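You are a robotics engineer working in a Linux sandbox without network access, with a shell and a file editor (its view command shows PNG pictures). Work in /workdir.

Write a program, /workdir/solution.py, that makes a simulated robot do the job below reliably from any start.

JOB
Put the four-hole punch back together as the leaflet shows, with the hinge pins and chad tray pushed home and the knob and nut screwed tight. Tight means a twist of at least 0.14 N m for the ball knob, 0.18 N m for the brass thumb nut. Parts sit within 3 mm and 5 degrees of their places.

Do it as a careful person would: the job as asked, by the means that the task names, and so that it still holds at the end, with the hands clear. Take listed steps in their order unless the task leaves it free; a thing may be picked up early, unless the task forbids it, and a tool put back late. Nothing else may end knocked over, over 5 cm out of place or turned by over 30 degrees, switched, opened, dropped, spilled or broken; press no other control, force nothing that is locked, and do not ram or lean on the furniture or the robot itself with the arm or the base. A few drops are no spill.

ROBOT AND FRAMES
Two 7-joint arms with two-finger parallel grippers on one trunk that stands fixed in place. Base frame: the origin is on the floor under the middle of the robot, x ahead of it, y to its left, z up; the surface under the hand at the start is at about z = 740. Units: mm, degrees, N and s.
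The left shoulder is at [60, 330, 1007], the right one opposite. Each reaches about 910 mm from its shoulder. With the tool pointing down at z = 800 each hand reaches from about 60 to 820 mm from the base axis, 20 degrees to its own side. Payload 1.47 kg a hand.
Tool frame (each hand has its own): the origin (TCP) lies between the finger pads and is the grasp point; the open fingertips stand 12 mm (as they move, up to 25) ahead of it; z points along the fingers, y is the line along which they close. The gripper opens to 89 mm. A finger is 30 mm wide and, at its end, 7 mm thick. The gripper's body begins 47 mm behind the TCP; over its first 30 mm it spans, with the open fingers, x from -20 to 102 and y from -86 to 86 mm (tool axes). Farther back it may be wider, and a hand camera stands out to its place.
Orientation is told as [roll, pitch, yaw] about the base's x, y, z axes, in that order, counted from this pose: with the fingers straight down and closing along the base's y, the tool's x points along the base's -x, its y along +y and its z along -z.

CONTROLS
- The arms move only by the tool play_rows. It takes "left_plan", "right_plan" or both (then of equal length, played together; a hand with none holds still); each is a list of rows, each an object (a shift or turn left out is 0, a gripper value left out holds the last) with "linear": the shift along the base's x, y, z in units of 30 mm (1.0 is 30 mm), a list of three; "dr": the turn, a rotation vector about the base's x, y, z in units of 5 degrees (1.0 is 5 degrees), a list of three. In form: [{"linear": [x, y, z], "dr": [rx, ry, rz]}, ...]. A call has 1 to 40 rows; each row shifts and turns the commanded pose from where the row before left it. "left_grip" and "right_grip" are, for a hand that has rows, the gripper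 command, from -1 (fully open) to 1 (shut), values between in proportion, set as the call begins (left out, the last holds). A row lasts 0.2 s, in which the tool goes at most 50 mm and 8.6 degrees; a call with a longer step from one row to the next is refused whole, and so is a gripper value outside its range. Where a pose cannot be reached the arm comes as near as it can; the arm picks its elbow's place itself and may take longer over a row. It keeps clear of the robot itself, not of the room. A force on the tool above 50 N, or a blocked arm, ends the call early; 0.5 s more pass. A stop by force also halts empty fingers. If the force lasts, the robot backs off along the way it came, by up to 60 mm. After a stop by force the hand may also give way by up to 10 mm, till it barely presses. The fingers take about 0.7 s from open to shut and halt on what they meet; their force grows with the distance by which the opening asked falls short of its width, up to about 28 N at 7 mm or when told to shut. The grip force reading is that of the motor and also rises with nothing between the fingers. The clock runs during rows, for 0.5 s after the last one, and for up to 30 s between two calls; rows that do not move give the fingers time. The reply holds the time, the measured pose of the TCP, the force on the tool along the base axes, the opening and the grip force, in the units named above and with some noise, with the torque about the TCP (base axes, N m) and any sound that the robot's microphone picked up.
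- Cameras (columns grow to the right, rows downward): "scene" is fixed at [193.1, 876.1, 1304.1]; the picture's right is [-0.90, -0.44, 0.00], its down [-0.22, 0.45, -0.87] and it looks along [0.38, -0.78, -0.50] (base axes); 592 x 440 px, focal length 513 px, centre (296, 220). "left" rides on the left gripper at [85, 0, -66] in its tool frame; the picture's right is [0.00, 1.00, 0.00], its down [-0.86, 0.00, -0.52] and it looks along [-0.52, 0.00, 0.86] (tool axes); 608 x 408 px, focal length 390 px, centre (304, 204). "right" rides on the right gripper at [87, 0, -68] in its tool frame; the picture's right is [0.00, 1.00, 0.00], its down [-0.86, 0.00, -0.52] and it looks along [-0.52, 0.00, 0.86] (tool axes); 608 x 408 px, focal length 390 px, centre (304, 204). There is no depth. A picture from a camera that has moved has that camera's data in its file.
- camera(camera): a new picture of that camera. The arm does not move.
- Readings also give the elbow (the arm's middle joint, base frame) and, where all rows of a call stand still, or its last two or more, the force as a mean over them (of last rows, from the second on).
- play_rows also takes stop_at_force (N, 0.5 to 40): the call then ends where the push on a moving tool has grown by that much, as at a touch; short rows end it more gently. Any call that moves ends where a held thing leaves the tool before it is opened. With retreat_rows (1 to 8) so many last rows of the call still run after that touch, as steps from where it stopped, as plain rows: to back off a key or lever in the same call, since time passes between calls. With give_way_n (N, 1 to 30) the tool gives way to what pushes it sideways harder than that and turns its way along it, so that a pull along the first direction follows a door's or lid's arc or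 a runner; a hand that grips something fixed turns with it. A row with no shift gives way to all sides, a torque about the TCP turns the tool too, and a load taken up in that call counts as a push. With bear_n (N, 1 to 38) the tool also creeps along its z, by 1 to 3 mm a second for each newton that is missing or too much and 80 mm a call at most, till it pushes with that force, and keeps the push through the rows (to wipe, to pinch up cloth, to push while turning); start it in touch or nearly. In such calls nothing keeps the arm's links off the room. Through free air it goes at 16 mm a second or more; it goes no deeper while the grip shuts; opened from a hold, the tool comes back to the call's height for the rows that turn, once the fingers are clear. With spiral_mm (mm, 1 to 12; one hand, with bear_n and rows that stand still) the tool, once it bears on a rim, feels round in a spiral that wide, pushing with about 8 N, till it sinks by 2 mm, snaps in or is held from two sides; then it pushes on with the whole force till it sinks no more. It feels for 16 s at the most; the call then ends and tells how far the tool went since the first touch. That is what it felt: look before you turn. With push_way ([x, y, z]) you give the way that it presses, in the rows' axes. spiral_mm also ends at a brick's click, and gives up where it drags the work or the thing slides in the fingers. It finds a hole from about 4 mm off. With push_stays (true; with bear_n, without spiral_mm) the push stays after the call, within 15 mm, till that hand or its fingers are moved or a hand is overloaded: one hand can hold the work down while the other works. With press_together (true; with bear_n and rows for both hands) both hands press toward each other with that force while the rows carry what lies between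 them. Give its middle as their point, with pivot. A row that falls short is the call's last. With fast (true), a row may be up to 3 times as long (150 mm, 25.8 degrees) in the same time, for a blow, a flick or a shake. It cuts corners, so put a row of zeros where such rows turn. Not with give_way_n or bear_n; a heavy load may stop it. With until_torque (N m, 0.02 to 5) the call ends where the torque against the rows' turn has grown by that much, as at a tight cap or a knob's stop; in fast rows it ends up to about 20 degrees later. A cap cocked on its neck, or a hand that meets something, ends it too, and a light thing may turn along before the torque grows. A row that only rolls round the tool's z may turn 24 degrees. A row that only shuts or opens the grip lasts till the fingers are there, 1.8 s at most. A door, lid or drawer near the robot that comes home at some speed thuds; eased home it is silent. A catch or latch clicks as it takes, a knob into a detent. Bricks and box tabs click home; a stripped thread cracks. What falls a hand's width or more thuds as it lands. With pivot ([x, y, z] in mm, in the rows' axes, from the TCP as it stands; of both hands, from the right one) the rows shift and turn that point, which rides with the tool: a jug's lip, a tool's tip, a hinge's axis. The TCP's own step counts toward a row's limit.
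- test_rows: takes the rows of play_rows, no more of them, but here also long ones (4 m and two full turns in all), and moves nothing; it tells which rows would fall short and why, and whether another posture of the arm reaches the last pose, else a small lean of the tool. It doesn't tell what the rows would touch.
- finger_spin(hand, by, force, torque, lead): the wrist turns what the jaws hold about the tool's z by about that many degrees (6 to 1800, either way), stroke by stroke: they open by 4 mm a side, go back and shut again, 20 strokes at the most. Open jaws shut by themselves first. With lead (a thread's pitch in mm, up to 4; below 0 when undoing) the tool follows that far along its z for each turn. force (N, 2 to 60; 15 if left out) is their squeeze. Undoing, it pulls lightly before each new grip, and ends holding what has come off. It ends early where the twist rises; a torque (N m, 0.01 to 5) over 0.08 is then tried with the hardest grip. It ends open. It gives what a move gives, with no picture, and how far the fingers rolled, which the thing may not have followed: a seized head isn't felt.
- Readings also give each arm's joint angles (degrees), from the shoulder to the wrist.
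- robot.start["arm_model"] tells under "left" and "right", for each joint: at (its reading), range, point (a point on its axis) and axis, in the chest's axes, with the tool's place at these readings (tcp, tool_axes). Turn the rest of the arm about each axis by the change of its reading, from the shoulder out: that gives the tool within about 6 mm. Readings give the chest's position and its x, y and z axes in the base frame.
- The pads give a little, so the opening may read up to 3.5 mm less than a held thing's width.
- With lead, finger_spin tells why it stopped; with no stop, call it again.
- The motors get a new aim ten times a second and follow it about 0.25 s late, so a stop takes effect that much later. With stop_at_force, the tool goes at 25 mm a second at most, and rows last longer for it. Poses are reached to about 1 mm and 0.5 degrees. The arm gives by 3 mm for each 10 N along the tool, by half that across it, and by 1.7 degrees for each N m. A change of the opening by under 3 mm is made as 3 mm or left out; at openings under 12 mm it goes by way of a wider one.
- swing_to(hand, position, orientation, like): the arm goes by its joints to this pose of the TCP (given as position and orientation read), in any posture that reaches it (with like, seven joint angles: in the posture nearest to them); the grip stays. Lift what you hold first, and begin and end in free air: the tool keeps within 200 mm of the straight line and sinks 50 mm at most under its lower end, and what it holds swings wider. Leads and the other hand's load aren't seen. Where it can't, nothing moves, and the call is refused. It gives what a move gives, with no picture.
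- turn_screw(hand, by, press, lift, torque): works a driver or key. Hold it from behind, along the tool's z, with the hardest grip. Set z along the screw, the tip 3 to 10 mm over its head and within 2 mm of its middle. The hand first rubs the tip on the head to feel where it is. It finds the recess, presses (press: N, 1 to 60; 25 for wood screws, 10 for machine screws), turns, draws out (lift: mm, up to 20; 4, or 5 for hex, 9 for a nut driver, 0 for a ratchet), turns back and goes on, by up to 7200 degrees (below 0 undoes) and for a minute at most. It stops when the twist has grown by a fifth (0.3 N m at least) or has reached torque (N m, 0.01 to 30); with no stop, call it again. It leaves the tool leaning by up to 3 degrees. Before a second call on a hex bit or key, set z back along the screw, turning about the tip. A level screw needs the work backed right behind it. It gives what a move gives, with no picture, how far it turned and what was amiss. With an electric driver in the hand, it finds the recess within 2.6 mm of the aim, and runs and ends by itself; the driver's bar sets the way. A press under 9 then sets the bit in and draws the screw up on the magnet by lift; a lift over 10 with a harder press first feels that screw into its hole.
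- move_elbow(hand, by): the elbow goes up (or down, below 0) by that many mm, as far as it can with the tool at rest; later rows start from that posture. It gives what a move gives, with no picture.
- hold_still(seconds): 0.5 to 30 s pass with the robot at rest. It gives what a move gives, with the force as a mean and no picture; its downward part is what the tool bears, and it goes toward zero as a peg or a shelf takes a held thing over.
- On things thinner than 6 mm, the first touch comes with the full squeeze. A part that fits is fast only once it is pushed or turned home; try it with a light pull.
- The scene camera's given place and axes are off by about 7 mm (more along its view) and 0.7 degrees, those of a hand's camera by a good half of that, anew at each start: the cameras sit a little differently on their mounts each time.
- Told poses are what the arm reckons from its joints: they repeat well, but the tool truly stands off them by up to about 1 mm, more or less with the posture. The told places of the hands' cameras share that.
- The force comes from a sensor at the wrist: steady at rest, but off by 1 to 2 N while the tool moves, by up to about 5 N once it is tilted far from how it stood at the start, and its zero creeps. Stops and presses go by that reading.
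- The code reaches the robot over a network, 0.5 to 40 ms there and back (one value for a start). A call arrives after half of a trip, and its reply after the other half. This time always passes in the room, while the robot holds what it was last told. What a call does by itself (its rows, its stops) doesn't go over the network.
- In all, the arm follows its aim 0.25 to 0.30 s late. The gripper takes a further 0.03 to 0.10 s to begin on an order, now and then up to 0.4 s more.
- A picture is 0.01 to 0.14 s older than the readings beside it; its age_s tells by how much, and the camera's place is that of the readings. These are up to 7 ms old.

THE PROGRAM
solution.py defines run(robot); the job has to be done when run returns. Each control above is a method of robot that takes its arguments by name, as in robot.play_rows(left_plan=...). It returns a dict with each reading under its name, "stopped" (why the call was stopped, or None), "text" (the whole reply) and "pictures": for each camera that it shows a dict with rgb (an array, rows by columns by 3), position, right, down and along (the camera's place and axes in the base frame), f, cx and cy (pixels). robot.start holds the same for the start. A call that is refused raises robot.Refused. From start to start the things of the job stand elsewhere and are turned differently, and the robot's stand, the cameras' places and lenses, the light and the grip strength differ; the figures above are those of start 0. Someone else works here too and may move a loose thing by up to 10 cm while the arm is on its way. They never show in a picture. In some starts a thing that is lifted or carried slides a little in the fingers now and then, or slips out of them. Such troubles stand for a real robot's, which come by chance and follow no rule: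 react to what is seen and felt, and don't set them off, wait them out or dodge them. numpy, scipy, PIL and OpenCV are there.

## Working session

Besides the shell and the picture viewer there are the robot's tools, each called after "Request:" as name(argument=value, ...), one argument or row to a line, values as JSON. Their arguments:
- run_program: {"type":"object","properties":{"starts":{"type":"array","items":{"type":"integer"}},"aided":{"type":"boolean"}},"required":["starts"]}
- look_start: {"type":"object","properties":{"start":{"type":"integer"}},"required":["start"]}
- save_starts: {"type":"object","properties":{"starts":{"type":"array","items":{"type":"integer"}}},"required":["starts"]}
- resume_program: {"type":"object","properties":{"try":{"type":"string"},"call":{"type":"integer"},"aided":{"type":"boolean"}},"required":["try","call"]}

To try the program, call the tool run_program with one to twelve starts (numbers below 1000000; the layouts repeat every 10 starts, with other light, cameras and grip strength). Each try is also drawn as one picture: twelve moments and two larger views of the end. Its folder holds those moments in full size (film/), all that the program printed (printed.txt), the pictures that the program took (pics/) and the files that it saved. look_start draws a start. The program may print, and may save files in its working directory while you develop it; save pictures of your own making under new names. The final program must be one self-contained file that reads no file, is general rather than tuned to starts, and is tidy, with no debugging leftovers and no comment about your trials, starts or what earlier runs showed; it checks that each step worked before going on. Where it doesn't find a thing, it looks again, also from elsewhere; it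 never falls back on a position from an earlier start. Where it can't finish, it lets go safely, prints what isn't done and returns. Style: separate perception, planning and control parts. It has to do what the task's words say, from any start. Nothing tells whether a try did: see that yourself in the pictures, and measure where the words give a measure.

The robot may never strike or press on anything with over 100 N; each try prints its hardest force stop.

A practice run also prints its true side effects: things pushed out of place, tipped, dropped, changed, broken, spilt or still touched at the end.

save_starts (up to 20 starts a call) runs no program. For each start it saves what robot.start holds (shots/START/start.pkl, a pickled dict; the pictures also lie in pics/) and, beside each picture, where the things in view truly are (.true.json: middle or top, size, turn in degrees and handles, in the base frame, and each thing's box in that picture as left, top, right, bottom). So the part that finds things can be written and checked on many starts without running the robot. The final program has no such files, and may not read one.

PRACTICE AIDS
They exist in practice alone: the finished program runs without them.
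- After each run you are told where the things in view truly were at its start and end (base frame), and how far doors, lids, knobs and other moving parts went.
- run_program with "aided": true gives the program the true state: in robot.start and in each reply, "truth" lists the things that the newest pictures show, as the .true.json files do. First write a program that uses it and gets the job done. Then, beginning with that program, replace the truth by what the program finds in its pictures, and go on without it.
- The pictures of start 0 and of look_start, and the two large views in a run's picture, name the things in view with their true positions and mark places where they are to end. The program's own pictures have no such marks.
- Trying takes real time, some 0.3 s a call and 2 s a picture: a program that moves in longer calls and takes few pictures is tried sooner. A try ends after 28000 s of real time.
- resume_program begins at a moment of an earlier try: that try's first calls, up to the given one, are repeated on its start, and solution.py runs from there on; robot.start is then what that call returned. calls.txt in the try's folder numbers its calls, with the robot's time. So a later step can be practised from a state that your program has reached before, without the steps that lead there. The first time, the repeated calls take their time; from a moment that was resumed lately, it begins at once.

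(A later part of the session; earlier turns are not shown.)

```bash
cd /workdir/dev; cat src/35_plan.py src/40_arm.py
```

```text
# ======================================================================================
# Planning: grasps, viewpoints and routes
# ======================================================================================

Grasp = namedtuple("Grasp", "cost held width pinch")
Transfer = namedtuple("Transfer", "cost arm grasp pick opening put rest")
Wrench = namedtuple("Wrench", "arm tool stroke")

# back: the shift to where the part comes from; sight: the way in which the camera had best
# look; coaxial: the hand has to be on the part's axis; cants: how far the fingers may lean
# sideways against the part's faces, which is harmless as long as the part is loose;
# drop: how far over the table it may be let go, if a finger gets there first.
Goal = namedtuple("Goal", "pose back sight coaxial cants drop", defaults=(None, False, (0,), 0))

AWKWARD = 20.0  # no stance of higher cost is used
RELEASE_PLAY = 7.0
HOVER = 8.0
LIFT = 55.0  # clears every loose part, also one that has been moved unseen
LANE = -110.0  # the line in front of the bed along which parts are carried
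DOORSTEP = 52.0  # from the bed to where the tray can be set down clear of the knob
TRAY_LEFT_OUT = 36.0  # the knob is in the hand's way from there on, unless it only pushes


@lru_cache(maxsize=None)
def grasps(kind):
    """The ways to hold a part, the plainest first.

    `held` is the part's pose in the tool's frame, and `pinch` where the pads touch it.
    """
    result = []
    for rank, (grip, width, depth) in enumerate(kind.grips):
        for flip, lean, aside, share in itertools.product(
                (0,) if kind.round else (0, 180), range(-180, 180, 10),
                (0, -6, 6, -11, 11, -13.5, 13.5), (1, 0.55)):
            pinch = frame(aside, 0, fingertip(width) - share * depth)
            held = pinch @ inverse(grip @ tool_pose((0, 0, 0), flip, lean))
            cost = rank + min(abs(lean), 60) / 20 + (aside / 9) ** 2 + 3 * (1 - share)
            result.append(Grasp(cost, held, width, pinch))
    return sorted(result, key=first)


class Site:
    """The stances, or tool poses, in which the hands could hold a thing at a goal.

    `bounds` holds the least cost for each arm and grasp. Nearness to other things is slow
    to reckon, so it is counted in only for those that are asked for.
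    """

    def __init__(self, planner, thing, goal, rest=None):
        self.planner, self.thing, self.goal, self.rest = planner, thing, goal, rest
        self.grasps, self.chosen = grasps(thing.kind), {}
        plainness, held, widths, pinch = map(np.array, zip(*self.grasps))
        square = goal.pose @ thing.kind.twins @ np.linalg.inv(held)[:, None]
        slope = np.linalg.norm((goal.pose @ inverse(rest.pose))[:2, 2]) if rest else 0
        usable = ((np.abs(square[..., 2, 1]) < 0.03 + slope)
                  & (angle_between(square[..., :3, 2], -UP) < (71 if goal.drop else 65)))
        if goal.coaxial:
            usable[(held[:, 2, 2] > -0.999) | (np.abs(held[:, 0, 3]) > 0.1)] = False
        index = np.nonzero(usable)[0]
        tools = np.vstack([square[usable] @ (pinch @ frame(roll=cant) @ np.linalg.inv(pinch))[index]
                           for cant in goal.cants])
        cant, index = np.repeat(np.abs(goal.cants), len(index)), np.tile(index, len(goal.cants))
        cost = plainness[index] / 2 + cant / 2 + (angle_between(tools[:, :3, 2], -UP) / 30) ** 2
        if goal.sight is not None:
            cost += (wrap(bearing(-tools[:, :3, 0]) - bearing(goal.sight)) / 70) ** 2
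        for width in set(widths):
            drop = (widths[index] == width) * beyond(1 + cant / 7, planner.headroom(tools, width))
            cost += np.where(drop > goal.drop, np.inf, drop / 2)
        self.tools, self.index, self.costs = tools, index, []
        self.bounds = np.full((len(planner.arms), len(self.grasps)), np.inf)
        for arm, bounds in zip(planner.arms, self.bounds):
            strain = np.maximum(*map(arm.reach.strain, (tools, shifted(tools, goal.back))))
            self.costs.append(cost + strain + arm.reluctance(tools)
                              + beyond(arm.reach.posture(tools).twist, 0) / 200 + 0.15 * arm.parked)
            np.minimum.at(bounds, index, np.where(self.costs[-1] < AWKWARD, self.costs[-1], np.inf))

    def choose(self, hand, number):
        """Finds the best clear stance, and the opening for it, for that arm and grasp."""
        arm, back, costs = self.planner.arms[hand], self.goal.back, self.costs[hand]
        grasp, least, best = self.grasps[number], AWKWARD, None
        if gap_between(self.thing.shape, grasp.held, fingers(round(grasp.width + 6)), np.eye(4), 2) > 1.2:
            for i in sorted(np.flatnonzero(self.index == number), key=costs.item):
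                for play, cost in ((8, costs[i] + 0.5), (16, costs[i])) if self.rest else (
                        (RELEASE_PLAY, costs[i]),):
                    gap = 9.0
                    for shift in (0, back / 2, back, back + 30 * UP):
                        if costs[i] + crowding(gap) < least:
                            gap = self.planner.clearance(arm, shifted(self.tools[i], shift),
                                                         grasp.width + play, gap, self.thing)
                    if cost + crowding(gap) < least:
                        least, best = cost + crowding(gap), (self.tools[i], grasp.width + play)
                    elif costs[i] + crowding(gap) >= least:
                        break
        self.chosen[hand, number] = best
        self.bounds[hand, number] = least if best else np.inf

    def least_cost(self):
        """The cost of the best clear stance."""
        leg = self.leg_to(self)
        return leg.cost / 2 if leg else np.inf

    def leg_to(self, other):
        """The best transfer, with one hand and one grasp, to the other site, or None."""
        while True:
            totals = self.bounds + other.bounds
            key = hand, number = np.unravel_index(totals.argmin(), totals.shape)
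            unchecked = [site for site in (self, other) if key not in site.chosen]
            if totals[key] == np.inf:
                return None
            if not unchecked:
                return Transfer(totals[key], self.planner.arms[hand], self.grasps[number],
                                *self.chosen[key], other.chosen[key][0], other.rest)
            unchecked[0].choose(hand, number)


def first_leg(takes, puts, budget):
    """The first leg of the cheapest way from the first site to the last, or None.

    What is set down at puts[i] can be taken anew at takes[i + 1]. Legs count as clear
    until they lie on the cheapest way and are looked into.
    """
    def bound(take, put):
        return 1 + (take.bounds + put.bounds).min()

    costs, legs = np.array([[bound(take, put) for put in puts] for take in takes]), {}
    while True:
        graph = np.pad(costs, ((0, 1), (1, 0)), constant_values=np.inf)
        totals, onward = dijkstra(graph.T, indices=len(puts), return_predecessors=True)
        if totals[0] > budget:
            return None
        here = 0
        while (here, onward[here] - 1) in legs:
            here = onward[here]
        if here == len(puts):
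            return legs[0, onward[0] - 1]._replace(cost=totals[0])
        there = onward[here] - 1
        legs[here, there] = takes[here].leg_to(puts[there])
        costs[here] = [bound(takes[here], put) for put in puts]
        costs[:, there] = [bound(take, puts[there]) for take in takes]


def crowding(gap):
    """The cost of passing other things so closely."""
    return (9 - gap) ** 2 / 16 if gap > 1.2 else np.inf


class Planner:
    """Chooses poses that are in reach, and clear of the scene and of the other, parked hand."""

    def __init__(self, scene, arms):
        self.scene, self.arms = scene, arms

    def admits(self, arm, tool):
        """Whether the hand can let go of its load at that pose."""
        opening = arm.opening + RELEASE_PLAY
        return (arm.reach.passable(tool) and tool[2, 2] < -0.4 and self.headroom(tool, opening) > -1
                and self.clearance(arm, tool, opening, 1, arm.load) > -1)

    def clearance(self, arm, tool, opening, limit, skip=None):
        """How far the hand and its load stay from everything else, up to the limit."""
        own = [(fingers(round(opening)), tool), (HAND, tool)]
        if arm.load and arm.load is not skip:
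            own.append((arm.load.shape, tool @ arm.held))
        limit = min(limit, *(self.scene.wall_gap(*body) for body in own))
        obstacles = [(thing.shape, thing.pose) for thing in self.scene.things if thing is not skip]
        obstacles += [(HAND, other.berth) for other in self.arms if other is not arm]
        for body, obstacle in itertools.product(own, obstacles):
            limit = gap_between(*body, *obstacle, limit)
            if limit <= 0:
                break
        return limit

    def clear_above(self, arm, tool, margin):
        return all(self.clearance(arm, shifted(tool, z * UP), arm.opening, margin) >= margin
                   for z in (0, 25, 50, 75))

    def headroom(self, tool, opening, arm=None):
        """The height over the table of the fingers, of the hand less a margin, and of any load."""
        bodies = [(fingers(round(opening)), tool), (HAND, shifted(tool, -8 * UP))]
        if arm and arm.load:
            bodies.append((arm.load.shape, tool @ arm.held))
        return np.min([(pose[..., 2, :3] @ shape.corners.T).min(-1) + pose[..., 2, 3]
                       for shape, pose in bodies], axis=0) - self.scene.table

    def goal_of(self, seat):
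        bed = self.scene.bed.pose
        way = bed[:3, :3] @ seat.way
        out = TRAY_LEFT_OUT * (seat.kind is TRAY)
        return Goal(shifted(self.scene.pose_of(seat), -out * way), (out - seat.depth - HOVER) * way,
                    bed[:3, 0] if way[2] < -0.5 else way, seat.thread > 0)

    def doorstep(self, seat):
        """The goal on the table from which the tray is led into its slot."""
        return Goal(self.scene.pose_of(seat) @ frame(-seat.depth - DOORSTEP, 0, -SLOT_FLOOR),
                    LIFT * UP)

    def free_spots(self, thing, count=6):
        """Points on the table with room round them, well apart; those for both hands first."""
        others = [other for other in self.scene.things if other is not thing]
        spots, chosen = [], []
        for point in grid(330, 20) + [400, 0, self.scene.table]:
            if self.scene.in_the_open(point[None], 70):
                column = [point + 8 * UP, point + 70 * UP]
                room = min(other.shape.gap(carry(inverse(other.pose), column), thing.shape.radius + 35)
                           for other in others)
                spots.append((np.hypot(point[0] - 420, point[1]) / 5 - room, point))
        for _, point in sorted(spots, key=first):
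            if all(np.linalg.norm(point - other) > 70 for other in chosen):
                chosen.append(point)
        return chosen[:count]

    def halts(self, thing):
        """Poses on the table, each with its rest, where the thing could be taken anew."""
        steady = thing.kind.rests[1:] if thing.kind is PIN else thing.kind.rests
        for point, rest in itertools.product(self.free_spots(thing), steady):
            for yaw in range(0, 1 if rest.round else 360, 45):
                there = Thing(thing.kind, frame(*point, yaw=yaw) @ rest.pose)
                if all(there.gap_to(other, 10) >= 10
                       for other in self.scene.things if other is not thing):
                    yield there.pose, rest

    def site_of(self, thing, shift=0):
        """The site at which a loose thing is taken, where it lies or after a shift."""
        cants = (0,) if thing.kind.large else (0, 7, -7)
        goal = Goal(shifted(thing.pose, shift), LIFT * UP, cants=cants)
        return Site(self, thing, goal, thing.rest)

    def transfer(self, thing, goal, budget, halts=()):
        """The first leg of the best way for the thing to the goal, with the whole way's cost."""
        takes, puts, drop = [self.site_of(thing)], [], 0 if thing.kind.large else 10
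        for pose, rest in halts:
            puts.append(Site(self, thing, Goal(pose, LIFT * UP, drop=drop), rest))
            takes.append(Site(self, thing, Goal(pose, LIFT * UP), rest))
        return first_leg(takes, puts + [Site(self, thing, goal)], budget)

    def put_aside(self, arm):
        """A pose on the table for the load, in which it rests the way that it did before."""
        options = []
        for point, yaw in itertools.product(self.free_spots(arm.load), range(0, 360, 30)):
            pose = frame(*point, yaw=yaw) @ arm.resting
            tool = pose @ inverse(arm.grasp.held)
            cost = arm.reach.strain(shifted(tool, LIFT * UP)) + arm.reluctance(tool)
            cost -= self.clearance(arm, tool, arm.opening + RELEASE_PLAY, 12)
            options.append((cost + arm.reach.posture(tool).twist / 200, pose))
        return min(options, key=first)[1]

    def wrench(self, axis, opening, thing):
        """The arm, and its pose at the start of the longest stroke round an upright axis."""
        tools = [tool_pose(axis, -yaw) for yaw in range(0, 360, 5)]
        options = []
        for arm in self.arms:
            free = [15 < arm.reach.posture(tool).twist < 320 and arm.reach.strain(tool) < np.inf
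                    and self.clearance(arm, tool, opening, 3, thing) >= 3 for tool in tools]
            for i, tool in enumerate(tools):
                stroke = 5 * (len(list(itertools.takewhile(bool, (free * 2)[i:i + 36]))) - 1)
                merit = (stroke * (0.7 if arm.parked else 1)
                         - abs(arm.reach.posture(tool).twist - 170) / 100)
                options.append((merit, Wrench(arm, tool, stroke)))
        best = max(options, key=first)[1]
        return best if best.stroke >= 15 else None

    def prod(self, point, way, skip):
        """The arm and the tool pose that push a point level, with the corner of shut fingers."""
        options = []
        for arm, tilt, sense in itertools.product(self.arms, (30, 34, 38), (1, -1)):
            tool = tool_pose((0, 0, 0), bearing(sense * way), -sense * tilt)
            tool[:3, 3] = point - carry(tool, (-16 * sense, 0, fingertip(0)))
            gap = self.clearance(arm, tool, 0, 9, skip)
            cost = arm.reach.strain(shifted(tool, -50 * way)) + (9 - gap) ** 2 / 16
            if gap > 1 and self.headroom(tool, 0) > 1 and cost < np.inf:
                options.append((cost + np.linalg.norm(turn_between(arm.aim, tool)) / 90, arm, tool))
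        return min(options, key=first)[1:] if options else (None, None)

    def escapes(self, thing):
        """The free shifts that would make a thing easier to take, the best first."""
        def gap(shift):
            there = Thing(thing.kind, shifted(thing.pose, shift + 1.5 * UP))
            return min([0] + [there.gap_to(other, 0) for other in self.scene.near(thing)])

        now, options = self.site_of(thing).least_cost(), []
        for shift in np.vstack([circle(25, sides=12), circle(50, sides=16)]):
            if all(gap(share * shift) > gap(0) - 1.5 for share in (0.2, 0.4, 0.7, 1)):
                cost = self.site_of(thing, shift).least_cost()
                if cost < now - 0.5:
                    options.append((cost + shift @ self.scene.bed.pose[:3, 0] / 12, shift))
        return [shift for _, shift in sorted(options, key=first)]

    def drag(self, thing):
        """The arm, the pose of its shut fingers on top of the thing, and the shift; or None."""
        corners = carry(thing.pose, thing.shape.corners)
        top, options = corners[corners[:, 2] > corners[:, 2].max() - 1.5].mean(0), []
        for arm, yaw, (tilt, aside) in itertools.product(self.arms, range(0, 360, 15), (
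                (0, 0), (0, 11), (0, -11), (15, -16), (-15, 16), (35, -16), (-35, 16))):
            tool = tool_pose(top, yaw, tilt) @ frame(-aside, 0, -fingertip(0))
            cost = arm.reach.strain(tool) + arm.reluctance(tool) + (abs(tilt) + abs(aside)) / 10
            if cost < np.inf and self.headroom(tool, 0) > 2:
                options.append((cost + crowding(self.clearance(arm, tool, 0, 9, thing)), arm, tool))
        for shift, (cost, arm, tool) in itertools.product(self.escapes(thing),
                                                          sorted(options, key=first)):
            way = [shifted(tool, step) for step in (LIFT * UP, 30 * UP, shift / 2, shift,
                                                    shift + 30 * UP)]
            if cost < AWKWARD and all(arm.reach.passable(pose)
                                      and self.clearance(arm, pose, 0, 2, thing) >= 2
                                      for pose in way):
                return arm, tool, shift
        return None

    def overlook(self, arm, tool, point):
        """A pose near the given one, turned alike, whose camera looks steeply down at the point."""
        for share, rise in itertools.product((1, 0.6, 0), (0, 20, 40, 65)):
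            eye = shifted(tool, rise * UP) @ arm.camera.mount
            ray = eye[:3, :3] @ [0, -0.3, 1]
            spot = eye[:3, 3] + ray * (point[2] - eye[2, 3]) / ray[2]
            pose = shifted(tool, rise * UP + share * (point - spot))
            if arm.reach.strain(pose) < np.inf and self.clear_above(arm, pose, 8):
                return pose
        return tool

    def vantage(self, point, span, pitch=15.0, yaw=None, arms=None):
        """The arm and the tool pose from which a camera best sees the point from so far away."""
        options = []
        for arm, turn, tilt in itertools.product(arms or self.arms, range(-180, 180, 15),
                                                 range(-30, 31, 5)):
            tool = tool_pose((0, 0, 0), turn, tilt)
            tool[:3, 3] = point - carry(tool @ arm.camera.mount, (0, 0, span))
            cost = arm.reach.strain(tool) + arm.reluctance(tool) + abs(tilt - pitch) / 10
            cost += arm.reach.posture(tool).twist / 90 if yaw is None else abs(wrap(turn - yaw)) / 30
            options.append((cost, arm, tool))
        for cost, arm, tool in sorted(options, key=first):
            if cost < np.inf and self.clearance(arm, tool, 89, 25) >= 25:
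                return arm, tool
        return None, None

    def route(self, arm, goal):
        """Poses that lead the hand up, across and down to the goal, or None.

        A load goes by the front of the bed, where it is easy to get at if it falls.
        """
        ends, bed = (arm.aim, goal), self.scene.bed.pose
        inward = (arm.reach.shoulder + [330, 0, 0] - (arm.aim + goal)[:3, 3] / 2) * [1, 0, 0]
        detours = [(0, []), (40, [inward / 2] * 2), (80, [inward] * 2)]
        if arm.load and np.linalg.norm((goal - arm.aim)[:2, 3]) > 60:
            detours.insert(0, (-150, [-beyond((inverse(bed) @ end)[0, 3], LANE) * bed[:3, 0]
                                      for end in ends]))
        lowest = [end[2, 3] + LIFT - 3 - self.headroom(end, arm.opening, arm) for end in ends]
        above = [shifted(end, beyond(max(lowest), end[2, 3]) * UP) for end in ends]
        least, best = np.inf, None
        for margin, (cost, shifts) in itertools.product((14, 5, 1), detours):
            cost += 50 * (14 - margin)
            if cost < least:
                corners = [above[0], *map(shifted, above, shifts), above[1]]
                rises, legs = zip(*self.raised_legs(arm, corners, margin))
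                if cost + max(rises) < least:
                    least, best = cost + max(rises), [*itertools.chain(*legs), goal]
        return best

    def raised_legs(self, arm, corners, margin):
        """For each leg between the corners, the rise that keeps the margin, and its new ends."""
        def clear(pose):
            return (arm.reach.passable(pose)
                    and self.clearance(arm, pose, arm.opening, margin) >= margin)

        def options(steps):
            heights = steps[[0, -1], 2, 3]
            for rise in (0, 12, 30, 55, 85, 120, 160, 200, 250):
                lifts = np.linspace(*beyond(heights.min() + rise, heights), len(steps))
                raised = shifted(steps, np.outer(lifts, UP))
                if all(map(clear, raised)):
                    yield rise, raised[[0, -1]]

        done = 0
        for count in range(2, len(corners) + 1):
            steps = [corners[0], *arm.reach.path(corners[0], arm.last_joint, corners[1:count], 15)]
            yield next(options(np.array(steps[done:])), (np.inf, None))
            done = len(steps) - 1


# ======================================================================================
# Control: the arms
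# ======================================================================================

class Trouble(Exception):
    """A step did not work as meant."""


class Lost(Exception):
    """The job cannot be finished."""


class Link:
    """The robot's controls, with its newest readings."""

    def __init__(self, robot):
        self.robot = robot
        self.readings = robot.start

    def call(self, control, **arguments):
        try:
            reply = getattr(self.robot, control)(**arguments)
        except self.robot.Refused as refusal:
            raise Trouble(f"{control} was refused: {refusal}") from refusal
        if "left_position" in reply:
            self.readings = reply
        return reply


class Arm:
    """One arm with its gripper and camera. `aim` is the pose that it is told to hold."""

    ELBOW_UP = [60, -28, -30, 122, -14, 82, -143]

    def __init__(self, link, name):
        self.link, self.name = link, name
        start = link.robot.start
        shoulder = np.add(start["arm_model"][name]["point"][0], start["chest position"])
        self.reach = Reach(shoulder)
        self.camera = Camera(start["pictures"][name], self.pose)
        self.aim, self.readings_of_aim = self.pose, 1
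        self.load = self.resting = None  # the part in the fingers, and how it lay on its spot
        self.grasp = self.held = None  # how it was taken, and its pose in the tool's frame now
        self.setbacks = []  # poses that the arm could not get to in the present step
        self.way_out = self.last_view = None
        self.berth = tool_pose((330, 480 * self.reach.side, 1050), 60 * self.reach.side)
        self.parked = False

    def reading(self, what):
        return self.link.readings[f"{self.name}_{what}"]

    @property
    def pose(self):
        return frame(*self.reading("position"), *self.reading("orientation")) @ TOOL_DOWN

    @property
    def force(self):
        return np.array(self.reading("force"), float)

    @property
    def opening(self):
        return float(self.reading("width"))

    @property
    def last_joint(self):
        return self.reading("joint angles")[6]

    @property
    def sag(self):
        """How far the elbow is below its highest place."""
        return float(self.reach.posture(self.pose).elbow - self.reading("elbow")[2])

    def reluctance(self, tool):
        """A cost for poses like those that the arm could not get to."""
        return 4 * sum((np.linalg.norm((tool - pose)[..., :3, 3], axis=-1) < 140)
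                       & (np.abs(tool - pose)[..., :3, :3].max((-2, -1)) < 0.27)
                       for pose in self.setbacks)

    def look(self):
        reply = self.link.call("camera", camera=self.name)
        self.last_view = View(reply["pictures"][self.name], self.camera, self.opening)
        return self.last_view

    def rows(self, poses, stride):
        """The rows that lead through the poses, turning the way that the wrist can."""
        return self.rows_through(self.reach.path(self.aim, self.last_joint, poses, stride))

    def rows_through(self, steps):
        rows, last = [], self.aim
        for pose in steps:
            rows.append({"linear": ((pose[:3, 3] - last[:3, 3]) / 30).tolist(),
                         "dr": (turn_between(last, pose) / 5).tolist()})
            last = pose
        return rows

    def play(self, rows, **options):
        return self.link.call("play_rows", **{f"{self.name}_plan": rows}, **options)

    def grip(self, opening):
        return {f"{self.name}_grip": float(np.clip(1 - opening / 44.6, -1, 1))}

    def open_to(self, opening):
        self.play([{}], **self.grip(opening))

    def holds(self):
        return self.load is not None and self.opening > 4

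    def give_up(self, why, goal):
        self.aim, self.readings_of_aim = self.pose, 0
        if self.holds() or not self.load:
            self.setbacks.append(goal)
        raise Trouble(f"the {self.name} arm {why}")

    def could_follow(self, poses):
        """Whether the arm, from its present posture, would keep to a way through the poses."""
        steps = list(self.reach.path(self.aim, self.last_joint, poses, 40))
        rows = self.rows_through(steps[::-(1 + len(steps) // 41)][::-1]) or [{}]
        reply = self.link.call("test_rows", **{f"{self.name}_plan": rows})
        return f"{self.name} hand would fall short" not in reply

    def move(self, *poses, stride=40.0, rest=1):
        """Goes through free air by way of the poses, and rests for so many rows."""
        rows = self.rows(poses, stride) + [{}] * rest
        for start in range(0, len(rows), 40):
            stopped = self.play(rows[start:start + 40])["stopped"]
            if stopped:
                self.give_up(stopped, poses[-1])
        self.note_aim(poses[-1])

    def raise_elbow(self):
        """Brings the elbow back up if an awkward pose has left it low."""
        if self.sag > 50:
            with contextlib.suppress(Trouble):
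                self.link.call("move_elbow", hand=self.name, by=self.sag - 10)

    def untangle(self):
        """Rises as far as it can, and swings by its joints to its berth, elbow up."""
        inward = 60 * unit((self.berth - self.aim)[:3, 3] * [1, 1, 0])
        with contextlib.suppress(Trouble):
            self.move(shifted(self.aim, 50 * UP),
                      shifted(self.aim, inward + (self.berth - self.aim)[2, 3] * UP), stride=15)
        self.link.call("swing_to", hand=self.name, position=self.berth[:3, 3].tolist(),
                       orientation=tool_angles(self.berth).tolist(), like=self.ELBOW_UP)
        self.aim, self.readings_of_aim, self.parked = self.pose, 0, True

    def lift(self):
        self.move(shifted(self.aim, 25 * UP), stride=12, rest=0)

    def note_aim(self, meant):
        """Updates the aim from where the unloaded tool has come to rest."""
        shift, turn = self.pose[:3, 3] - meant[:3, 3], turn_between(meant, self.pose)
        if np.linalg.norm(shift) > 1.8 or np.linalg.norm(turn) > 1.0:
            self.readings_of_aim = 0
        self.readings_of_aim += 1
        share = max(1 / self.readings_of_aim, 0.25)
        self.aim = shifted(meant, share * shift)
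        self.aim[:3, :3] = Rotation.from_rotvec(share * turn, True).as_matrix() @ meant[:3, :3]
        if np.linalg.norm(shift) > 8 or np.linalg.norm(turn) > 5:
            self.give_up("fell short of its aim", meant)

    def feel(self, goal, force, stride):
        """Goes toward the goal till something pushes back with that force; tells if it did."""
        rows, way = self.rows([goal], stride), unit(goal[:3, 3] - self.aim[:3, 3])
        for start in range(0, len(rows), 40):
            stopped = self.play(rows[start:start + 40], stop_at_force=force)["stopped"]
            if stopped and "as much as was asked" not in stopped:
                self.give_up(stopped, goal)
            if stopped:
                self.aim = shifted(goal, way * ((self.pose[:3, 3] - goal[:3, 3]) @ way))
                return True
        self.note_aim(goal)
        return False

    def roll(self, angle, opening, step=22.0, **options):
        """Sets the opening and rolls the hand; tells how far, and if the torque stopped it."""
        angle = np.clip(angle, -38 * step, 38 * step)
        count = int(abs(angle) / step) + 1
        row = {"dr": (self.aim[:3, 2] * angle / count / 5).tolist()}
        stopped = self.play([{}] + [row] * count, **self.grip(opening), **options)["stopped"]
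        if stopped and "torque grew" not in stopped:
            self.give_up(stopped, self.aim)
        if stopped:
            angle = bearing((inverse(self.aim) @ self.pose)[:3, 0])
        self.aim = self.aim @ frame(yaw=angle)
        return angle, bool(stopped)
```

```bash
cd /workdir/dev; cat src/25_scene.py; cat m1.py; cat m5.py
```

```text
# ======================================================================================
# Perception: the things on the table
# ======================================================================================

class Thing:
    """A part or an obstacle. A loose one has a rest, a fitted one the name of its seat."""

    def __init__(self, kind, pose, rest=None):
        self.kind, self.shape, self.pose, self.rest = kind, kind.shape, pose, rest
        self.seat = None
        self.score = 0.0

    @property
    def centre(self):
        return carry(self.pose, self.shape.centre)

    @property
    def spot(self):
        """The level frame on the table under the middle of a loose thing's footprint."""
        return self.pose @ inverse(self.rest.pose)

    @property
    def evidence(self):
        """By how much its edges show better than they do by chance. A pin's are faint."""
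        return self.score - (0.22 if self.kind is PIN else 0.35)

    def lookalikes(self):
        """The other poses, each with its rest, that give much the same footprint."""
        return [(self.spot @ frame(yaw=yaw) @ rest.pose, rest) for rest in self.kind.rests
                for yaw in ((0,) if rest.round else (0, 180))
                if abs(rest.size - self.rest.size) < 2 and (yaw or rest is not self.rest)
                and self.kind not in (SPRING, STOP)]

    def take_nearest_rest(self):
        """Gives a tilted thing the rest that it is nearest to."""
        self.pose, self.rest = max(itertools.product(self.pose @ self.kind.twins, self.kind.rests),
                                   key=lambda pair: pair[0][2, :3] @ pair[1].pose[2, :3])

    def gap_to(self, other, limit):
        return gap_between(self.shape, self.pose, other.shape, other.pose, limit)

    def shown(self, view):
        """The share of it that lies in the view."""
        return view.shows(view.project(carry(self.pose, self.shape.points[::7]))).mean()


def obstacle(shape, pose):
    return Thing(Kind("obstacle", shape, []), pose)


class Chart:
    """Views laid over one another on level planes, less what known things cover."""

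    def __init__(self, views, table, centre, half_size):
        self.views, self.table = views, table
        self.corner, self.extent = centre[:2] - half_size, 2 * np.ones(2) * half_size
        self.unexplained = [view.clear.astype(np.float32) for view in views]

    def explain(self, thing):
        for view, mask in zip(self.views, self.unexplained):
            mask *= 1 - cv2.dilate(view.cover(thing.shape.solids, thing.pose), disc(3))

    def covers(self, thing):
        """Whether the thing lies within the chart, and two views show it well."""
        inside = np.abs((thing.centre[:2] - self.corner) / self.extent - 0.5).max() < 0.42
        shares = [thing.shown(view) for view in self.views]
        return inside and sum(share > (0.5 if thing.kind.large else 0.9) for share in shares) > 1

    def layer(self, colour, level, cell, quorum=1):
        """For each cell, the share of the views that show the colour, and whether any sees it."""
        size = (self.extent / cell).astype(int)
        total = np.zeros((size[1], size[0], 2), np.float32)
        for view, mask in zip(self.views, self.unexplained):
            pixels = np.float32(view.middle + [[0, 0], [90, 0], [90, 90], [0, 90]])
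            cells = (view.on_level(pixels, self.table + level)[:, :2] - self.corner) / cell
            total += cv2.warpPerspective(cv2.merge([view.colours[colour] * mask, mask]),
                                         cv2.getPerspectiveTransform(pixels, np.float32(cells)),
                                         tuple(size))
        return total[..., 0] / np.maximum(total[..., 1], quorum), total[..., 1] > 0.9

    def candidates(self, kind, least):
        """(score, thing) wherever the footprint of one of the kind's rests fits."""
        cell, step, strictness = (4.0, 5, 4) if kind.large else (1.5, 15, 1)
        facing = kind in (BED, STAND)  # their fronts are toward the robot
        for rest in kind.rests:
            shown = self.layer(kind.shape.colour, rest.level, cell)[0] ** strictness
            x, y, width, height = cv2.boundingRect(np.uint8(shown > least))
            if not width:
                continue
            yaws = np.arange(-90, 90, step) if facing else rest.yaws(step)
            scores = np.array([cv2.filter2D(shown[y:y + height, x:x + width], -1,
                                            stencil(rest, yaw, cell),
                                            borderType=cv2.BORDER_CONSTANT) for yaw in yaws])
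            best = scores.max(0)
            for j, i in np.argwhere((best > least) & (best == cv2.dilate(best, disc(6)))):
                spot = frame(*self.corner + cell * np.array([x + i, y + j]), self.table,
                             yaw=yaws[scores[:, j, i].argmax()])
                yield best[j, i], Thing(kind, spot @ rest.pose, rest)
                if not rest.round and not facing:
                    yield best[j, i], Thing(kind, spot @ frame(yaw=180) @ rest.pose, rest)

    def odd_spots(self, levels, rise=0, cell=2.0):
        """(density, point) where the views agree on unexplained edges at one of the levels."""
        layers = [self.layer("odd", level, cell, quorum=2)[0] ** 3 for level in levels]
        layers = np.array([cv2.GaussianBlur(layer, (0, 0), 8 / cell) for layer in layers])
        best = layers.max(0)
        return [(best[j, i], np.r_[self.corner + cell * np.array([i, j]),
                                   self.table + levels[layers[:, j, i].argmax()] + rise])
                for j, i in np.argwhere((best > 0.01) & (best == cv2.dilate(best, disc(6))))]

    def agreement(self, thing):
        """The shares of its footprint, and of a band around the thing, that show its colour."""
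        top = shifted(thing.spot, thing.rest.level * UP)
        shown, area = np.zeros(2), np.ones(2)
        for view, mask in zip(self.views, self.unexplained):
            if thing.shown(view):
                gap = cv2.distanceTransform(1 - view.cover(thing.shape.solids, thing.pose),
                                            cv2.DIST_L2, 3) / view.scale(thing.centre)
                for k, where in enumerate((view.cover(thing.rest.patches, top) > 0,
                                           (gap > 3) & (gap < 7))):
                    shown[k] += view.colours[thing.shape.colour][where] @ mask[where]
                    area[k] += mask[where].sum()
        return shown / area

    def suggests(self, thing):
        fill, spill = self.agreement(thing)
        return fill > 0.45 and fill - spill > 0.4

    def misses(self, thing):
        """Whether the views show the thing's spot, but not the thing."""
        top = carry(thing.spot, [thing.rest.level * UP])
        if not thing.kind.large and not any(sample(mask, view.project(top))[0] > 0.9 for
                                            view, mask in zip(self.views, self.unexplained)):
            return False
        fill, spill = self.agreement(thing)
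        return fill - spill < (0.72 if thing.kind.large else 0.3)


@lru_cache(maxsize=None)
def stencil(rest, yaw, cell):
    """A kernel that gives the mean inside a footprint less the mean around it."""
    half = int(max(np.linalg.norm(p.corners, axis=1).max() for p in rest.patches) / cell) + 5
    inside = np.zeros((8 * half + 4, 8 * half + 4), np.uint8)
    for patch in rest.patches:
        corners = (carry(frame(yaw=yaw), patch.corners)[:, :2] / cell + half) * 4 + 1.5
        cv2.fillConvexPoly(inside, cv2.convexHull(corners.round().astype(np.int32)), 1)
    gap = cv2.distanceTransform(1 - inside, cv2.DIST_L2, 3)
    around = (gap > 4) & (gap < 14)
    kernel = inside / inside.sum() - around / around.sum()
    return np.float32(kernel.reshape(2 * half + 1, 4, -1, 4).sum((1, 3)))


def mark_oddities(view, things, colour):
    """Wipes the things' edges from the view, and marks where other edges and the colour show."""
    tinted = view.colours[colour].copy()
    for thing in things:
        _, pixels, normals = visible_edges(thing.shape, thing.pose, view)
        along = normals[:, ::-1] * [1, -1] * 2 * view.scale(thing.centre)
        strokes = np.stack([pixels - along, pixels + along], 1).round().astype(np.int32)
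        cv2.polylines(view.wiped, list(strokes), False, 1, 3)
        if thing.kind is BED:
            view.wiped |= view.cover([RULER], thing.pose)
        if thing.shape.colour in (colour, "any") or {thing.shape.colour, colour} <= DRAB:
            tinted *= 1 - cv2.dilate(view.cover(thing.shape.solids, thing.pose), disc(3))
    view.edge_maps.clear()
    edges = np.uint8(np.linalg.norm(view.directions("channels"), axis=2) > 0.7) & view.clear
    edges &= 1 - cv2.dilate(view.wiped, disc(3))
    view.colours["odd"] = (cv2.dilate(edges, disc(3)) + tinted * (1 - view.wiped)) / 2


def spot_bed(views, table):
    """The rough pose of the bed, or None."""
    found = list(Chart(views, table, np.array([550, 0]), np.array([350, 700])).candidates(BED, 0.3))
    return max(found, key=first)[1].pose if found else None


class Scene:
    """What is known of the table and of the things on it."""

    def __init__(self, bed):
        self.bed, self.table = bed, bed.pose[2, 3]
        self.things = [bed]
        self.table_outline, self.fences = None, []
        self.wall = bed.pose @ frame(STAND_DEPTH)  # a cautious guess, till the table is mapped

    def loose(self, kind):
        return [thing for thing in self.things if thing.kind is kind and thing.rest]

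    def missing(self, kinds=SMALL_KINDS):
        """Those of the kinds of which fewer things are known than there are."""
        known, needed = ([each.kind for each in group] for group in (self.things, leaflet()))
        return [kind for kind in kinds if known.count(kind) < max(needed.count(kind), 1)]

    def near(self, thing, margin=80):
        return [other for other in self.things if other is not thing
                and np.linalg.norm(other.centre - thing.centre)
                < other.shape.radius + thing.shape.radius + margin]

    def move_bed(self, pose):
        change = pose @ inverse(self.bed.pose)
        for thing in self.things:
            if thing.seat or thing is self.bed:
                thing.pose = change @ thing.pose

    def follow_bed(self, views):
        """Finds the bed anew, if the views show it better somewhere else."""
        self.bed.score = edge_score(BED.shape, self.bed.pose, views, self.near(self.bed))
        doubted = self.bed.evidence < 0.05 and max(map(self.bed.shown, views), default=0) > 0.5
        rough = spot_bed(views, self.table) if doubted else None
        if rough is not None:
            pose = fit(BED.shape, rough, views, (5, 5, 0, 0, 0, 8), reaches=COARSE_TO_FINE)
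            score = edge_score(BED.shape, pose, views)
            if score > max(self.bed.score + 0.1, 0.35):
                self.move_bed(pose)
                self.bed.score = score

    def fitted(self, seat_name):
        """The part in that seat, or None."""
        return next((thing for thing in self.things if thing.seat == seat_name), None)

    def pose_of(self, seat):
        return (self.fitted(seat.base) if seat.base else self.bed).pose @ seat.place

    def put_in(self, thing, seat, left_out=0):
        thing.pose = shifted(self.pose_of(seat), -left_out * self.bed.pose[:3, :3] @ seat.way)
        thing.seat, thing.rest = seat.name, None
        self.things.append(thing)

    def settle(self, thing, views, radius=4):
        """Fits a thing that rests on the table to the views that show it best, and scores it."""
        views = [view for view in views if thing.shown(view) > (0.12 if thing.kind.large else 0.6)]
        views.sort(key=lambda view: -thing.shown(view) * view.scale(thing.centre))
        views, others = views[:8 if thing.kind.large else 4], self.near(thing)
        spread = (5, 5, 0, 0, 0, 0 if thing.rest.round else 8)
        if views and thing.kind.large:
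            pose = fit(thing.shape, thing.pose, views, spread, others, reaches=COARSE_TO_FINE)
            slides = np.vstack([np.outer(np.arange(-90, 90), pose[:3, k]) for k in (0, 1)])
            pose = search(thing.shape, [pose], views, slides, others)[1]
            thing.pose = fit(thing.shape, pose, views, spread, others)
        elif views:
            poses = [thing.spot @ frame(yaw=turn) @ thing.rest.pose
                     for turn in ((0,) if thing.rest.round else range(-12, 13, 4))]
            pose = search(thing.shape, poses, views, grid(radius, 0.8), others)[1]
            thing.pose = fit(thing.shape, pose, views, spread, others, reaches=(3, 2, 1.5))
        thing.score = edge_score(thing.shape, thing.pose, views, others)

    def merit(self, chart, thing):
        """Settles the thing, and tells how well the views bear it out; 0 if they don't."""
        self.settle(thing, chart.views)
        fill, spill = chart.agreement(thing)
        plausible = (thing.evidence > 0 and fill > 0.45
                     and (thing.kind.large or spill < 0.06 + thing.score ** 3))
        usual = thing.rest is thing.kind.rests[0]
        return plausible * (thing.score + 0.5 * fill - spill + 0.02 * usual)

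    def admit(self, chart, rivals):
        """Takes in the best of several readings of one patch, if the views bear it out."""
        merits = [self.merit(chart, thing) for thing in rivals]
        if max(merits, default=0) > 0:
            self.things.append(rivals[np.argmax(merits)])
            chart.explain(self.things[-1])

    def confirms(self, thing, view):
        """Fits a loose thing to a close view; tells if it is there, and lies as was thought."""
        chart = Chart([view], self.table, thing.centre, 0)
        for other in self.near(thing):
            chart.explain(other)
        self.settle(thing, [view], radius=8)
        if thing.evidence < -0.04 or chart.misses(thing):
            return False
        best = thought = thing.score + 0.03, thing.pose, thing.rest
        for thing.pose, thing.rest in thing.lookalikes():
            self.settle(thing, [view])
            best = max(best, (thing.score, thing.pose, thing.rest), key=first)
        thing.score, thing.pose, thing.rest = best
        return best is thought

    def fit_load(self, load, held, pinch, view):
        """The pose of a held part in the tool's frame. From then on the view leaves it out."""
        shape, load.pose = load.shape, view.tool @ held
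        others = self.near(load) + [obstacle(fingers(round(view.opening) + 2), view.tool)]
        clear, view.clear = view.clear, np.ones_like(view.clear)
        pads = view.tool @ pinch
        pose = fit(shape, load.pose, [view], (0.1, 0.3, 0.6, 0.1, 0.2, 0.1), others, pads)
        slides, options = np.outer(np.arange(-12, 5, 0.6), UP), []
        for pitch in range(-60, 61, 3):
            swung = pads @ frame(pitch=pitch) @ inverse(pads) @ pose
            score, slid = search(shape, [swung], [view], slides, others)
            doubt = (0.1 + max(abs(pitch) - 20, 0) / 300) * (2 if load.kind is SPRING else 1)
            options.append((score - doubt, doubt, slid))
        _, doubt, slid = max(options, key=first)
        slid = fit(shape, slid, [view], (0.3, 0.3, 1, 0.1, 2, 0.1), others, pads, (3, 2, 1.5))
        gain = edge_score(shape, slid, [view], others) - edge_score(shape, pose, [view], others)
        load.pose = slid if gain > doubt else pose
        load.score = edge_score(shape, load.pose, [view], others)
        view.clear = clear * (1 - cv2.dilate(view.cover(shape.solids, load.pose), disc(4)))
        return inverse(view.tool) @ load.pose

    def refit(self, seat, views):
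        """Fits the bed, and the part that carries the seat, to close views of the seat."""
        self.move_bed(fit(BED.shape, self.bed.pose, views, (1, 1, 1, 0, 0, 0.2),
                          self.near(self.bed), frame(*self.pose_of(seat)[:3, 3])))
        self.bed.score = edge_score(BED.shape, self.bed.pose, views[-1:], self.near(self.bed))
        if seat.base:
            base = self.fitted(seat.base)
            pivot, play = PLAY[base.kind]
            base.pose = fit(base.shape, base.pose, views, play, self.near(base), base.pose @ pivot)

    def shortfall(self, seat, views):
        """How far the views show the seat's part to stand out, and how clearly they show it."""
        part, way = self.fitted(seat.name), self.bed.pose[:3, :3] @ seat.way
        across = grid(1.2, 0.8, tuple(np.flatnonzero(seat.way == 0))) @ self.bed.pose[:3, :3].T
        shifts = np.vstack([across - out * way for out in np.arange(-1, seat.depth + 3, 0.5)])
        home = self.pose_of(seat)
        score, pose = search(part.shape, [home], views, shifts, self.near(part))
        return (home - pose)[:3, 3] @ way, score

    def shows_fitted(self, seat, view, proud):
        """Whether the view shows the part in its seat, standing out by about so much at most.

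        A punch pin is grey on grey, so it is known by the top of its spring being hidden.
        """
        if seat.kind is not PIN:
            out, score = self.shortfall(seat, [view])
            return out < proud + 3.1 and score > 0.3
        spring = self.fitted(seat.name.replace(PIN.name, SPRING.name))
        coils = cv2.erode(view.cover(spring.shape.solids, spring.pose), disc(2)) & view.clear
        cap = view.cover(PIN.shape.solids[1:], self.pose_of(seat))
        hidden, bare = (view.colours["yellow"][coils & part > 0] for part in (cap, 1 - cap))
        return min(hidden.size, bare.size) > 20 and bare.mean() - hidden.mean() > 0.4

    def update(self, views, centre, half_size):
        """Forgets what the views show to be gone, and takes in what is new round the centre."""
        chart = Chart(views, self.table, centre, half_size)
        doubted = [thing for thing in self.things if thing.rest and thing.kind not in (BED, STAND)
                   and chart.covers(thing)]
        self.things = [thing for thing in self.things if thing not in doubted]
        for thing in self.things:
            chart.explain(thing)
        for thing in sorted(doubted, key=lambda thing: -thing.shape.radius):
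            self.settle(thing, views, radius=8)
            if not chart.misses(thing):
                self.admit(chart, [thing])
        first_time = self.table_outline is None
        if first_time:
            self.outline_table(Chart(views, self.table, centre, half_size + 150))
        for kind in self.missing(LARGE_KINDS):
            self.admit(chart, [thing for _, thing in self.candidates(chart, [kind], 0.35)[-8:]])
            if kind.grips and not first_time:
                self.look_for_perched(kind, views, centre, half_size + 40)
        if first_time:
            self.fence_off(Chart(views, self.table, centre, half_size + 150))
        self.admit_small(chart, SMALL_KINDS, 0.5)
        self.admit_small(chart, self.missing(), 0.35)

    def candidates(self, chart, kinds, least):
        """(score, thing) for what may lie on the table, by its colour; the likeliest last."""
        return sorted(((score, thing) for kind in kinds
                       for score, thing in chart.candidates(kind, least)
                       if self.in_the_open(thing.spot[None, :3, 3], 6)), key=first)

    def admit_small(self, chart, kinds, least):
        found = self.candidates(chart, kinds, least)
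        while found:
            best, leader = found[-1]
            group = [c for c in found if distance(c[1].spot, leader.spot) < 22]
            found = [c for c in found if c not in group]
            self.admit(chart, [thing for score, thing in group
                               if score > best - 0.2 and chart.suggests(thing)])

    def look_for_perched(self, kind, views, centre, half_size):
        """Looks if a large part has come down aslant on other things, rather than flat."""
        flat, found = self.loose(kind), []
        self.things = [thing for thing in self.things if thing not in flat]
        for rise in (10, 45, 80):
            chart = Chart(views, self.table + rise, centre, half_size)
            for stand in self.loose(STAND):
                chart.explain(stand)
            for _, thing in sorted(chart.candidates(kind, 0.15), key=first)[-4:]:
                self.fit_freely(thing, views, (32, 24, 20, *COARSE_TO_FINE))
                self.fit_freely(thing, views, (5, 4, 3, 2))
                found.append(thing)
        best = max(found, key=lambda thing: thing.score, default=None)
        least = max([0.1] + [thing.evidence + 0.04 for thing in flat])
        self.things += [best] if best and best.evidence > least else flat

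    def fit_freely(self, thing, views, reaches):
        thing.pose = fit(thing.shape, thing.pose, views, (10, 10, 10, 8, 8, 8), reaches=reaches)
        thing.score = edge_score(thing.shape, thing.pose, views, self.near(thing, 30))

    def odd_chart(self, kind, views, centre, half_size):
        """A chart of what known things don't account for, and might be a part of that kind."""
        chart = Chart(views, self.table, centre, half_size)
        for thing in self.things:
            if thing.kind not in DECKS and not thing.seat:
                chart.explain(thing)
        for view in views:
            mark_oddities(view, self.things, kind.shape.colour)
        return chart

    def leads(self, spots, least):
        """The points of those odd spots that lie over the table, the likeliest first."""
        return [point for density, point in sorted(spots, key=first, reverse=True)
                if density > least and self.in_the_open(point[None], 6)]

    def look_for_lying(self, kind, chart):
        """Looks for a small part by its edges, flat on the table or on a deck."""
        spots, guesses = chart.odd_spots([8], -8), []
        for deck in self.things:
            if deck.kind in DECKS:
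                level = deck.pose[2, 3] + DECKS[deck.kind] - self.table
                spots += [(density, point) for density, point in chart.odd_spots([level + 8], -8)
                          if deck.shape.gap(carry(inverse(deck.pose), [point]), 6) < 6]
        for point, rest in itertools.product(self.leads(spots, 0.02)[:10], kind.rests):
            poses = [frame(*point, yaw=yaw) @ rest.pose
                     for yaw in range(0, 1 if rest.round else 360, 12)]
            others = self.near(Thing(kind, poses[0]), 30)
            pose = search(kind.shape, poses, chart.views, grid(18, 1.1), others)[1]
            guesses.append(Thing(kind, pose, rest))
            self.settle(guesses[-1], chart.views)
        return self.admit_best(guesses, chart)

    def look_for_leaning(self, kind, chart, point):
        """Looks for a small part by its edges, turned any way, close to a point."""
        shifts, guesses = grid(16, 2.4, (0, 1, 2)), []
        poses = [frame(*point, *angles) @ frame(*-kind.shape.corners.mean(0))
                 for angles in Rotation.random(700, 0).as_euler("xyz", degrees=True)]
        rough = [search(kind.shape, [pose], chart.views, shifts, ()) for pose in poses]
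        for _, pose in sorted(rough, key=first)[-25:]:
            guesses.append(Thing(kind, pose))
            self.fit_freely(guesses[-1], chart.views, (5, 5, 4, 3, 2, 1.5))
            guesses[-1].take_nearest_rest()
        return self.admit_best(guesses, chart)

    def admit_best(self, guesses, chart):
        """Takes in the clearest guess that is in sight and touches something; tells if it did."""
        for thing in sorted(guesses, key=lambda thing: -thing.score):
            height = carry(thing.pose, thing.shape.corners)[:, 2].min() - self.table
            gap = min([height] + [thing.gap_to(other, 5) for other in self.near(thing)])
            if thing.evidence > 0.08 and -3 < gap < 4 and chart.covers(thing):
                self.things.append(thing)
                return True
        return False

    def outline_table(self, chart, cell=4.0):
        shown, seen = chart.layer("any", 0, cell)
        bare = cv2.morphologyEx(np.uint8(seen & (shown < 0.8)), cv2.MORPH_OPEN, disc(4))
        self.table_outline = np.float32(cv2.convexHull(cv2.findNonZero(bare)) * cell + chart.corner)

    def fence_off(self, chart, cell=4.0):
        """Takes note of the wall behind the table, and of bulky things on it that aren't known."""
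        for thing in self.things:
            chart.explain(thing)
        taken = np.uint8(chart.layer("any", 0, cell)[0] > 0.8)
        hull = np.int32((self.table_outline - chart.corner) / cell + 0.5)
        taken &= cv2.fillConvexPoly(np.zeros_like(taken), hull, 1)
        bulky = cv2.morphologyEx(taken, cv2.MORPH_OPEN, disc(5))
        bulky = cv2.dilate(bulky, disc(3)) & taken
        for contour in cv2.findContours(bulky, cv2.RETR_EXTERNAL, cv2.CHAIN_APPROX_SIMPLE)[0]:
            if cv2.contourArea(contour) > 50:
                corners = cv2.convexHull(contour)[:, 0] * cell + chart.corner
                fence = Solid([(x, y, z) for x, y in corners for z in (0, FENCE_HEIGHT)])
                self.fences.append(obstacle(Shape([fence], step=8), frame(z=self.table)))
        self.things += self.fences
        stands = self.loose(STAND)
        front = stands[0].pose if stands else self.bed.pose
        depth = ((self.table_outline[:, 0] - front[:2, 3]) @ front[:2, 0]).max()
        self.wall = front @ frame(min(depth, STAND_DEPTH + 5) if stands else depth - 40)

    def wall_gap(self, shape, pose):
        """How far the shape stays from the wall that rises behind the table."""
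        return -carry(inverse(self.wall) @ pose, shape.corners)[:, 0].max()

    def in_the_open(self, points, margin):
        """Whether the points lie that far from the table's edge and from the fences."""
        return (all(cv2.pointPolygonTest(self.table_outline, (x, y), True) > margin
                    for x, y in points[:, :2])
                and all(fence.shape.gap(points * [1, 1, 0], margin) >= margin
                        for fence in self.fences))


def main(job):
    try:
        if not STATE: job.persist(job.explore)
        elif LABEL.startswith('recover'): job.recover()
        job.assemble()
    finally:
        job.stand_down(); print('left', [s.name for s in job.left_to_do()][:1])
    mark('end')
import random
FRESH = [False]; RNG = random.Random(); DROPS = {}
TIMES = {'lever plate': 2, 'chad tray': 2, 'ball knob': 2, 'thumb nut': 2, 'paper stop': 2}
wrap_method(Arm, 'lift', None, lambda *a: FRESH.__setitem__(0, True))
_move = Arm.move
def move(self, *poses, **k):
    if FRESH[0] and self.load:
        FRESH[0] = False; key = JOB[0].left_to_do()[0].name
        if DROPS.get(key, 0) < TIMES.get(key, 1):
            DROPS[key] = DROPS.get(key, 0) + 1; rows = self.rows(poses, k.get('stride', 40)); n = RNG.randrange(1, len(rows) + 1)
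            for i in range(0, n, 40): self.play(rows[i:min(n, i + 40)])
            self.play((rows + [{}] * 3)[n:n + 3], **self.grip(self.opening + 8)); self.play([{}] * 3); self.open_to(0)
            T('INJECT', key); self.give_up(f'INJECT {key} {n}/{len(rows)}', poses[-1])
    return _move(self, *poses, **k)
Arm.move = move
import builtins
def print(*a): builtins.print(*[str(x).replace('Trouble: ', '').replace('the right arm ', '').replace('the left arm ', '').replace(' at call ', '@').replace('INJECT', '\n*').replace('punch ', '').replace('return ', '').replace('the ', '')[:600 if 'Error' in str(x) else 42] for x in a], end=' ')
def main(job):
    RNG.seed(str(job.link.readings['left_position']) + SEED)
    try:
        if not STATE: job.persist(job.explore)
        elif LABEL.startswith('recover'): job.recover()
        while job.left_to_do():
            try: job.assemble()
            except Lost as e:
                s = job.left_to_do()[0]; print('LOST', s.name, e); T('LOST', s.name)
                job.done += [t.name for t in job.left_to_do() if t.name == s.name or t.name[-1] == s.name[-1] in '1234' or s.kind is LEVER and t.kind in (HINGE_PIN, KNOB) or s.kind is STOP and t.kind is NUT]
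                job.scene.things.append(Thing(s.kind, frame(5000)))
    finally:
        job.stand_down()
    mark('end')
SEED = 'a'
```

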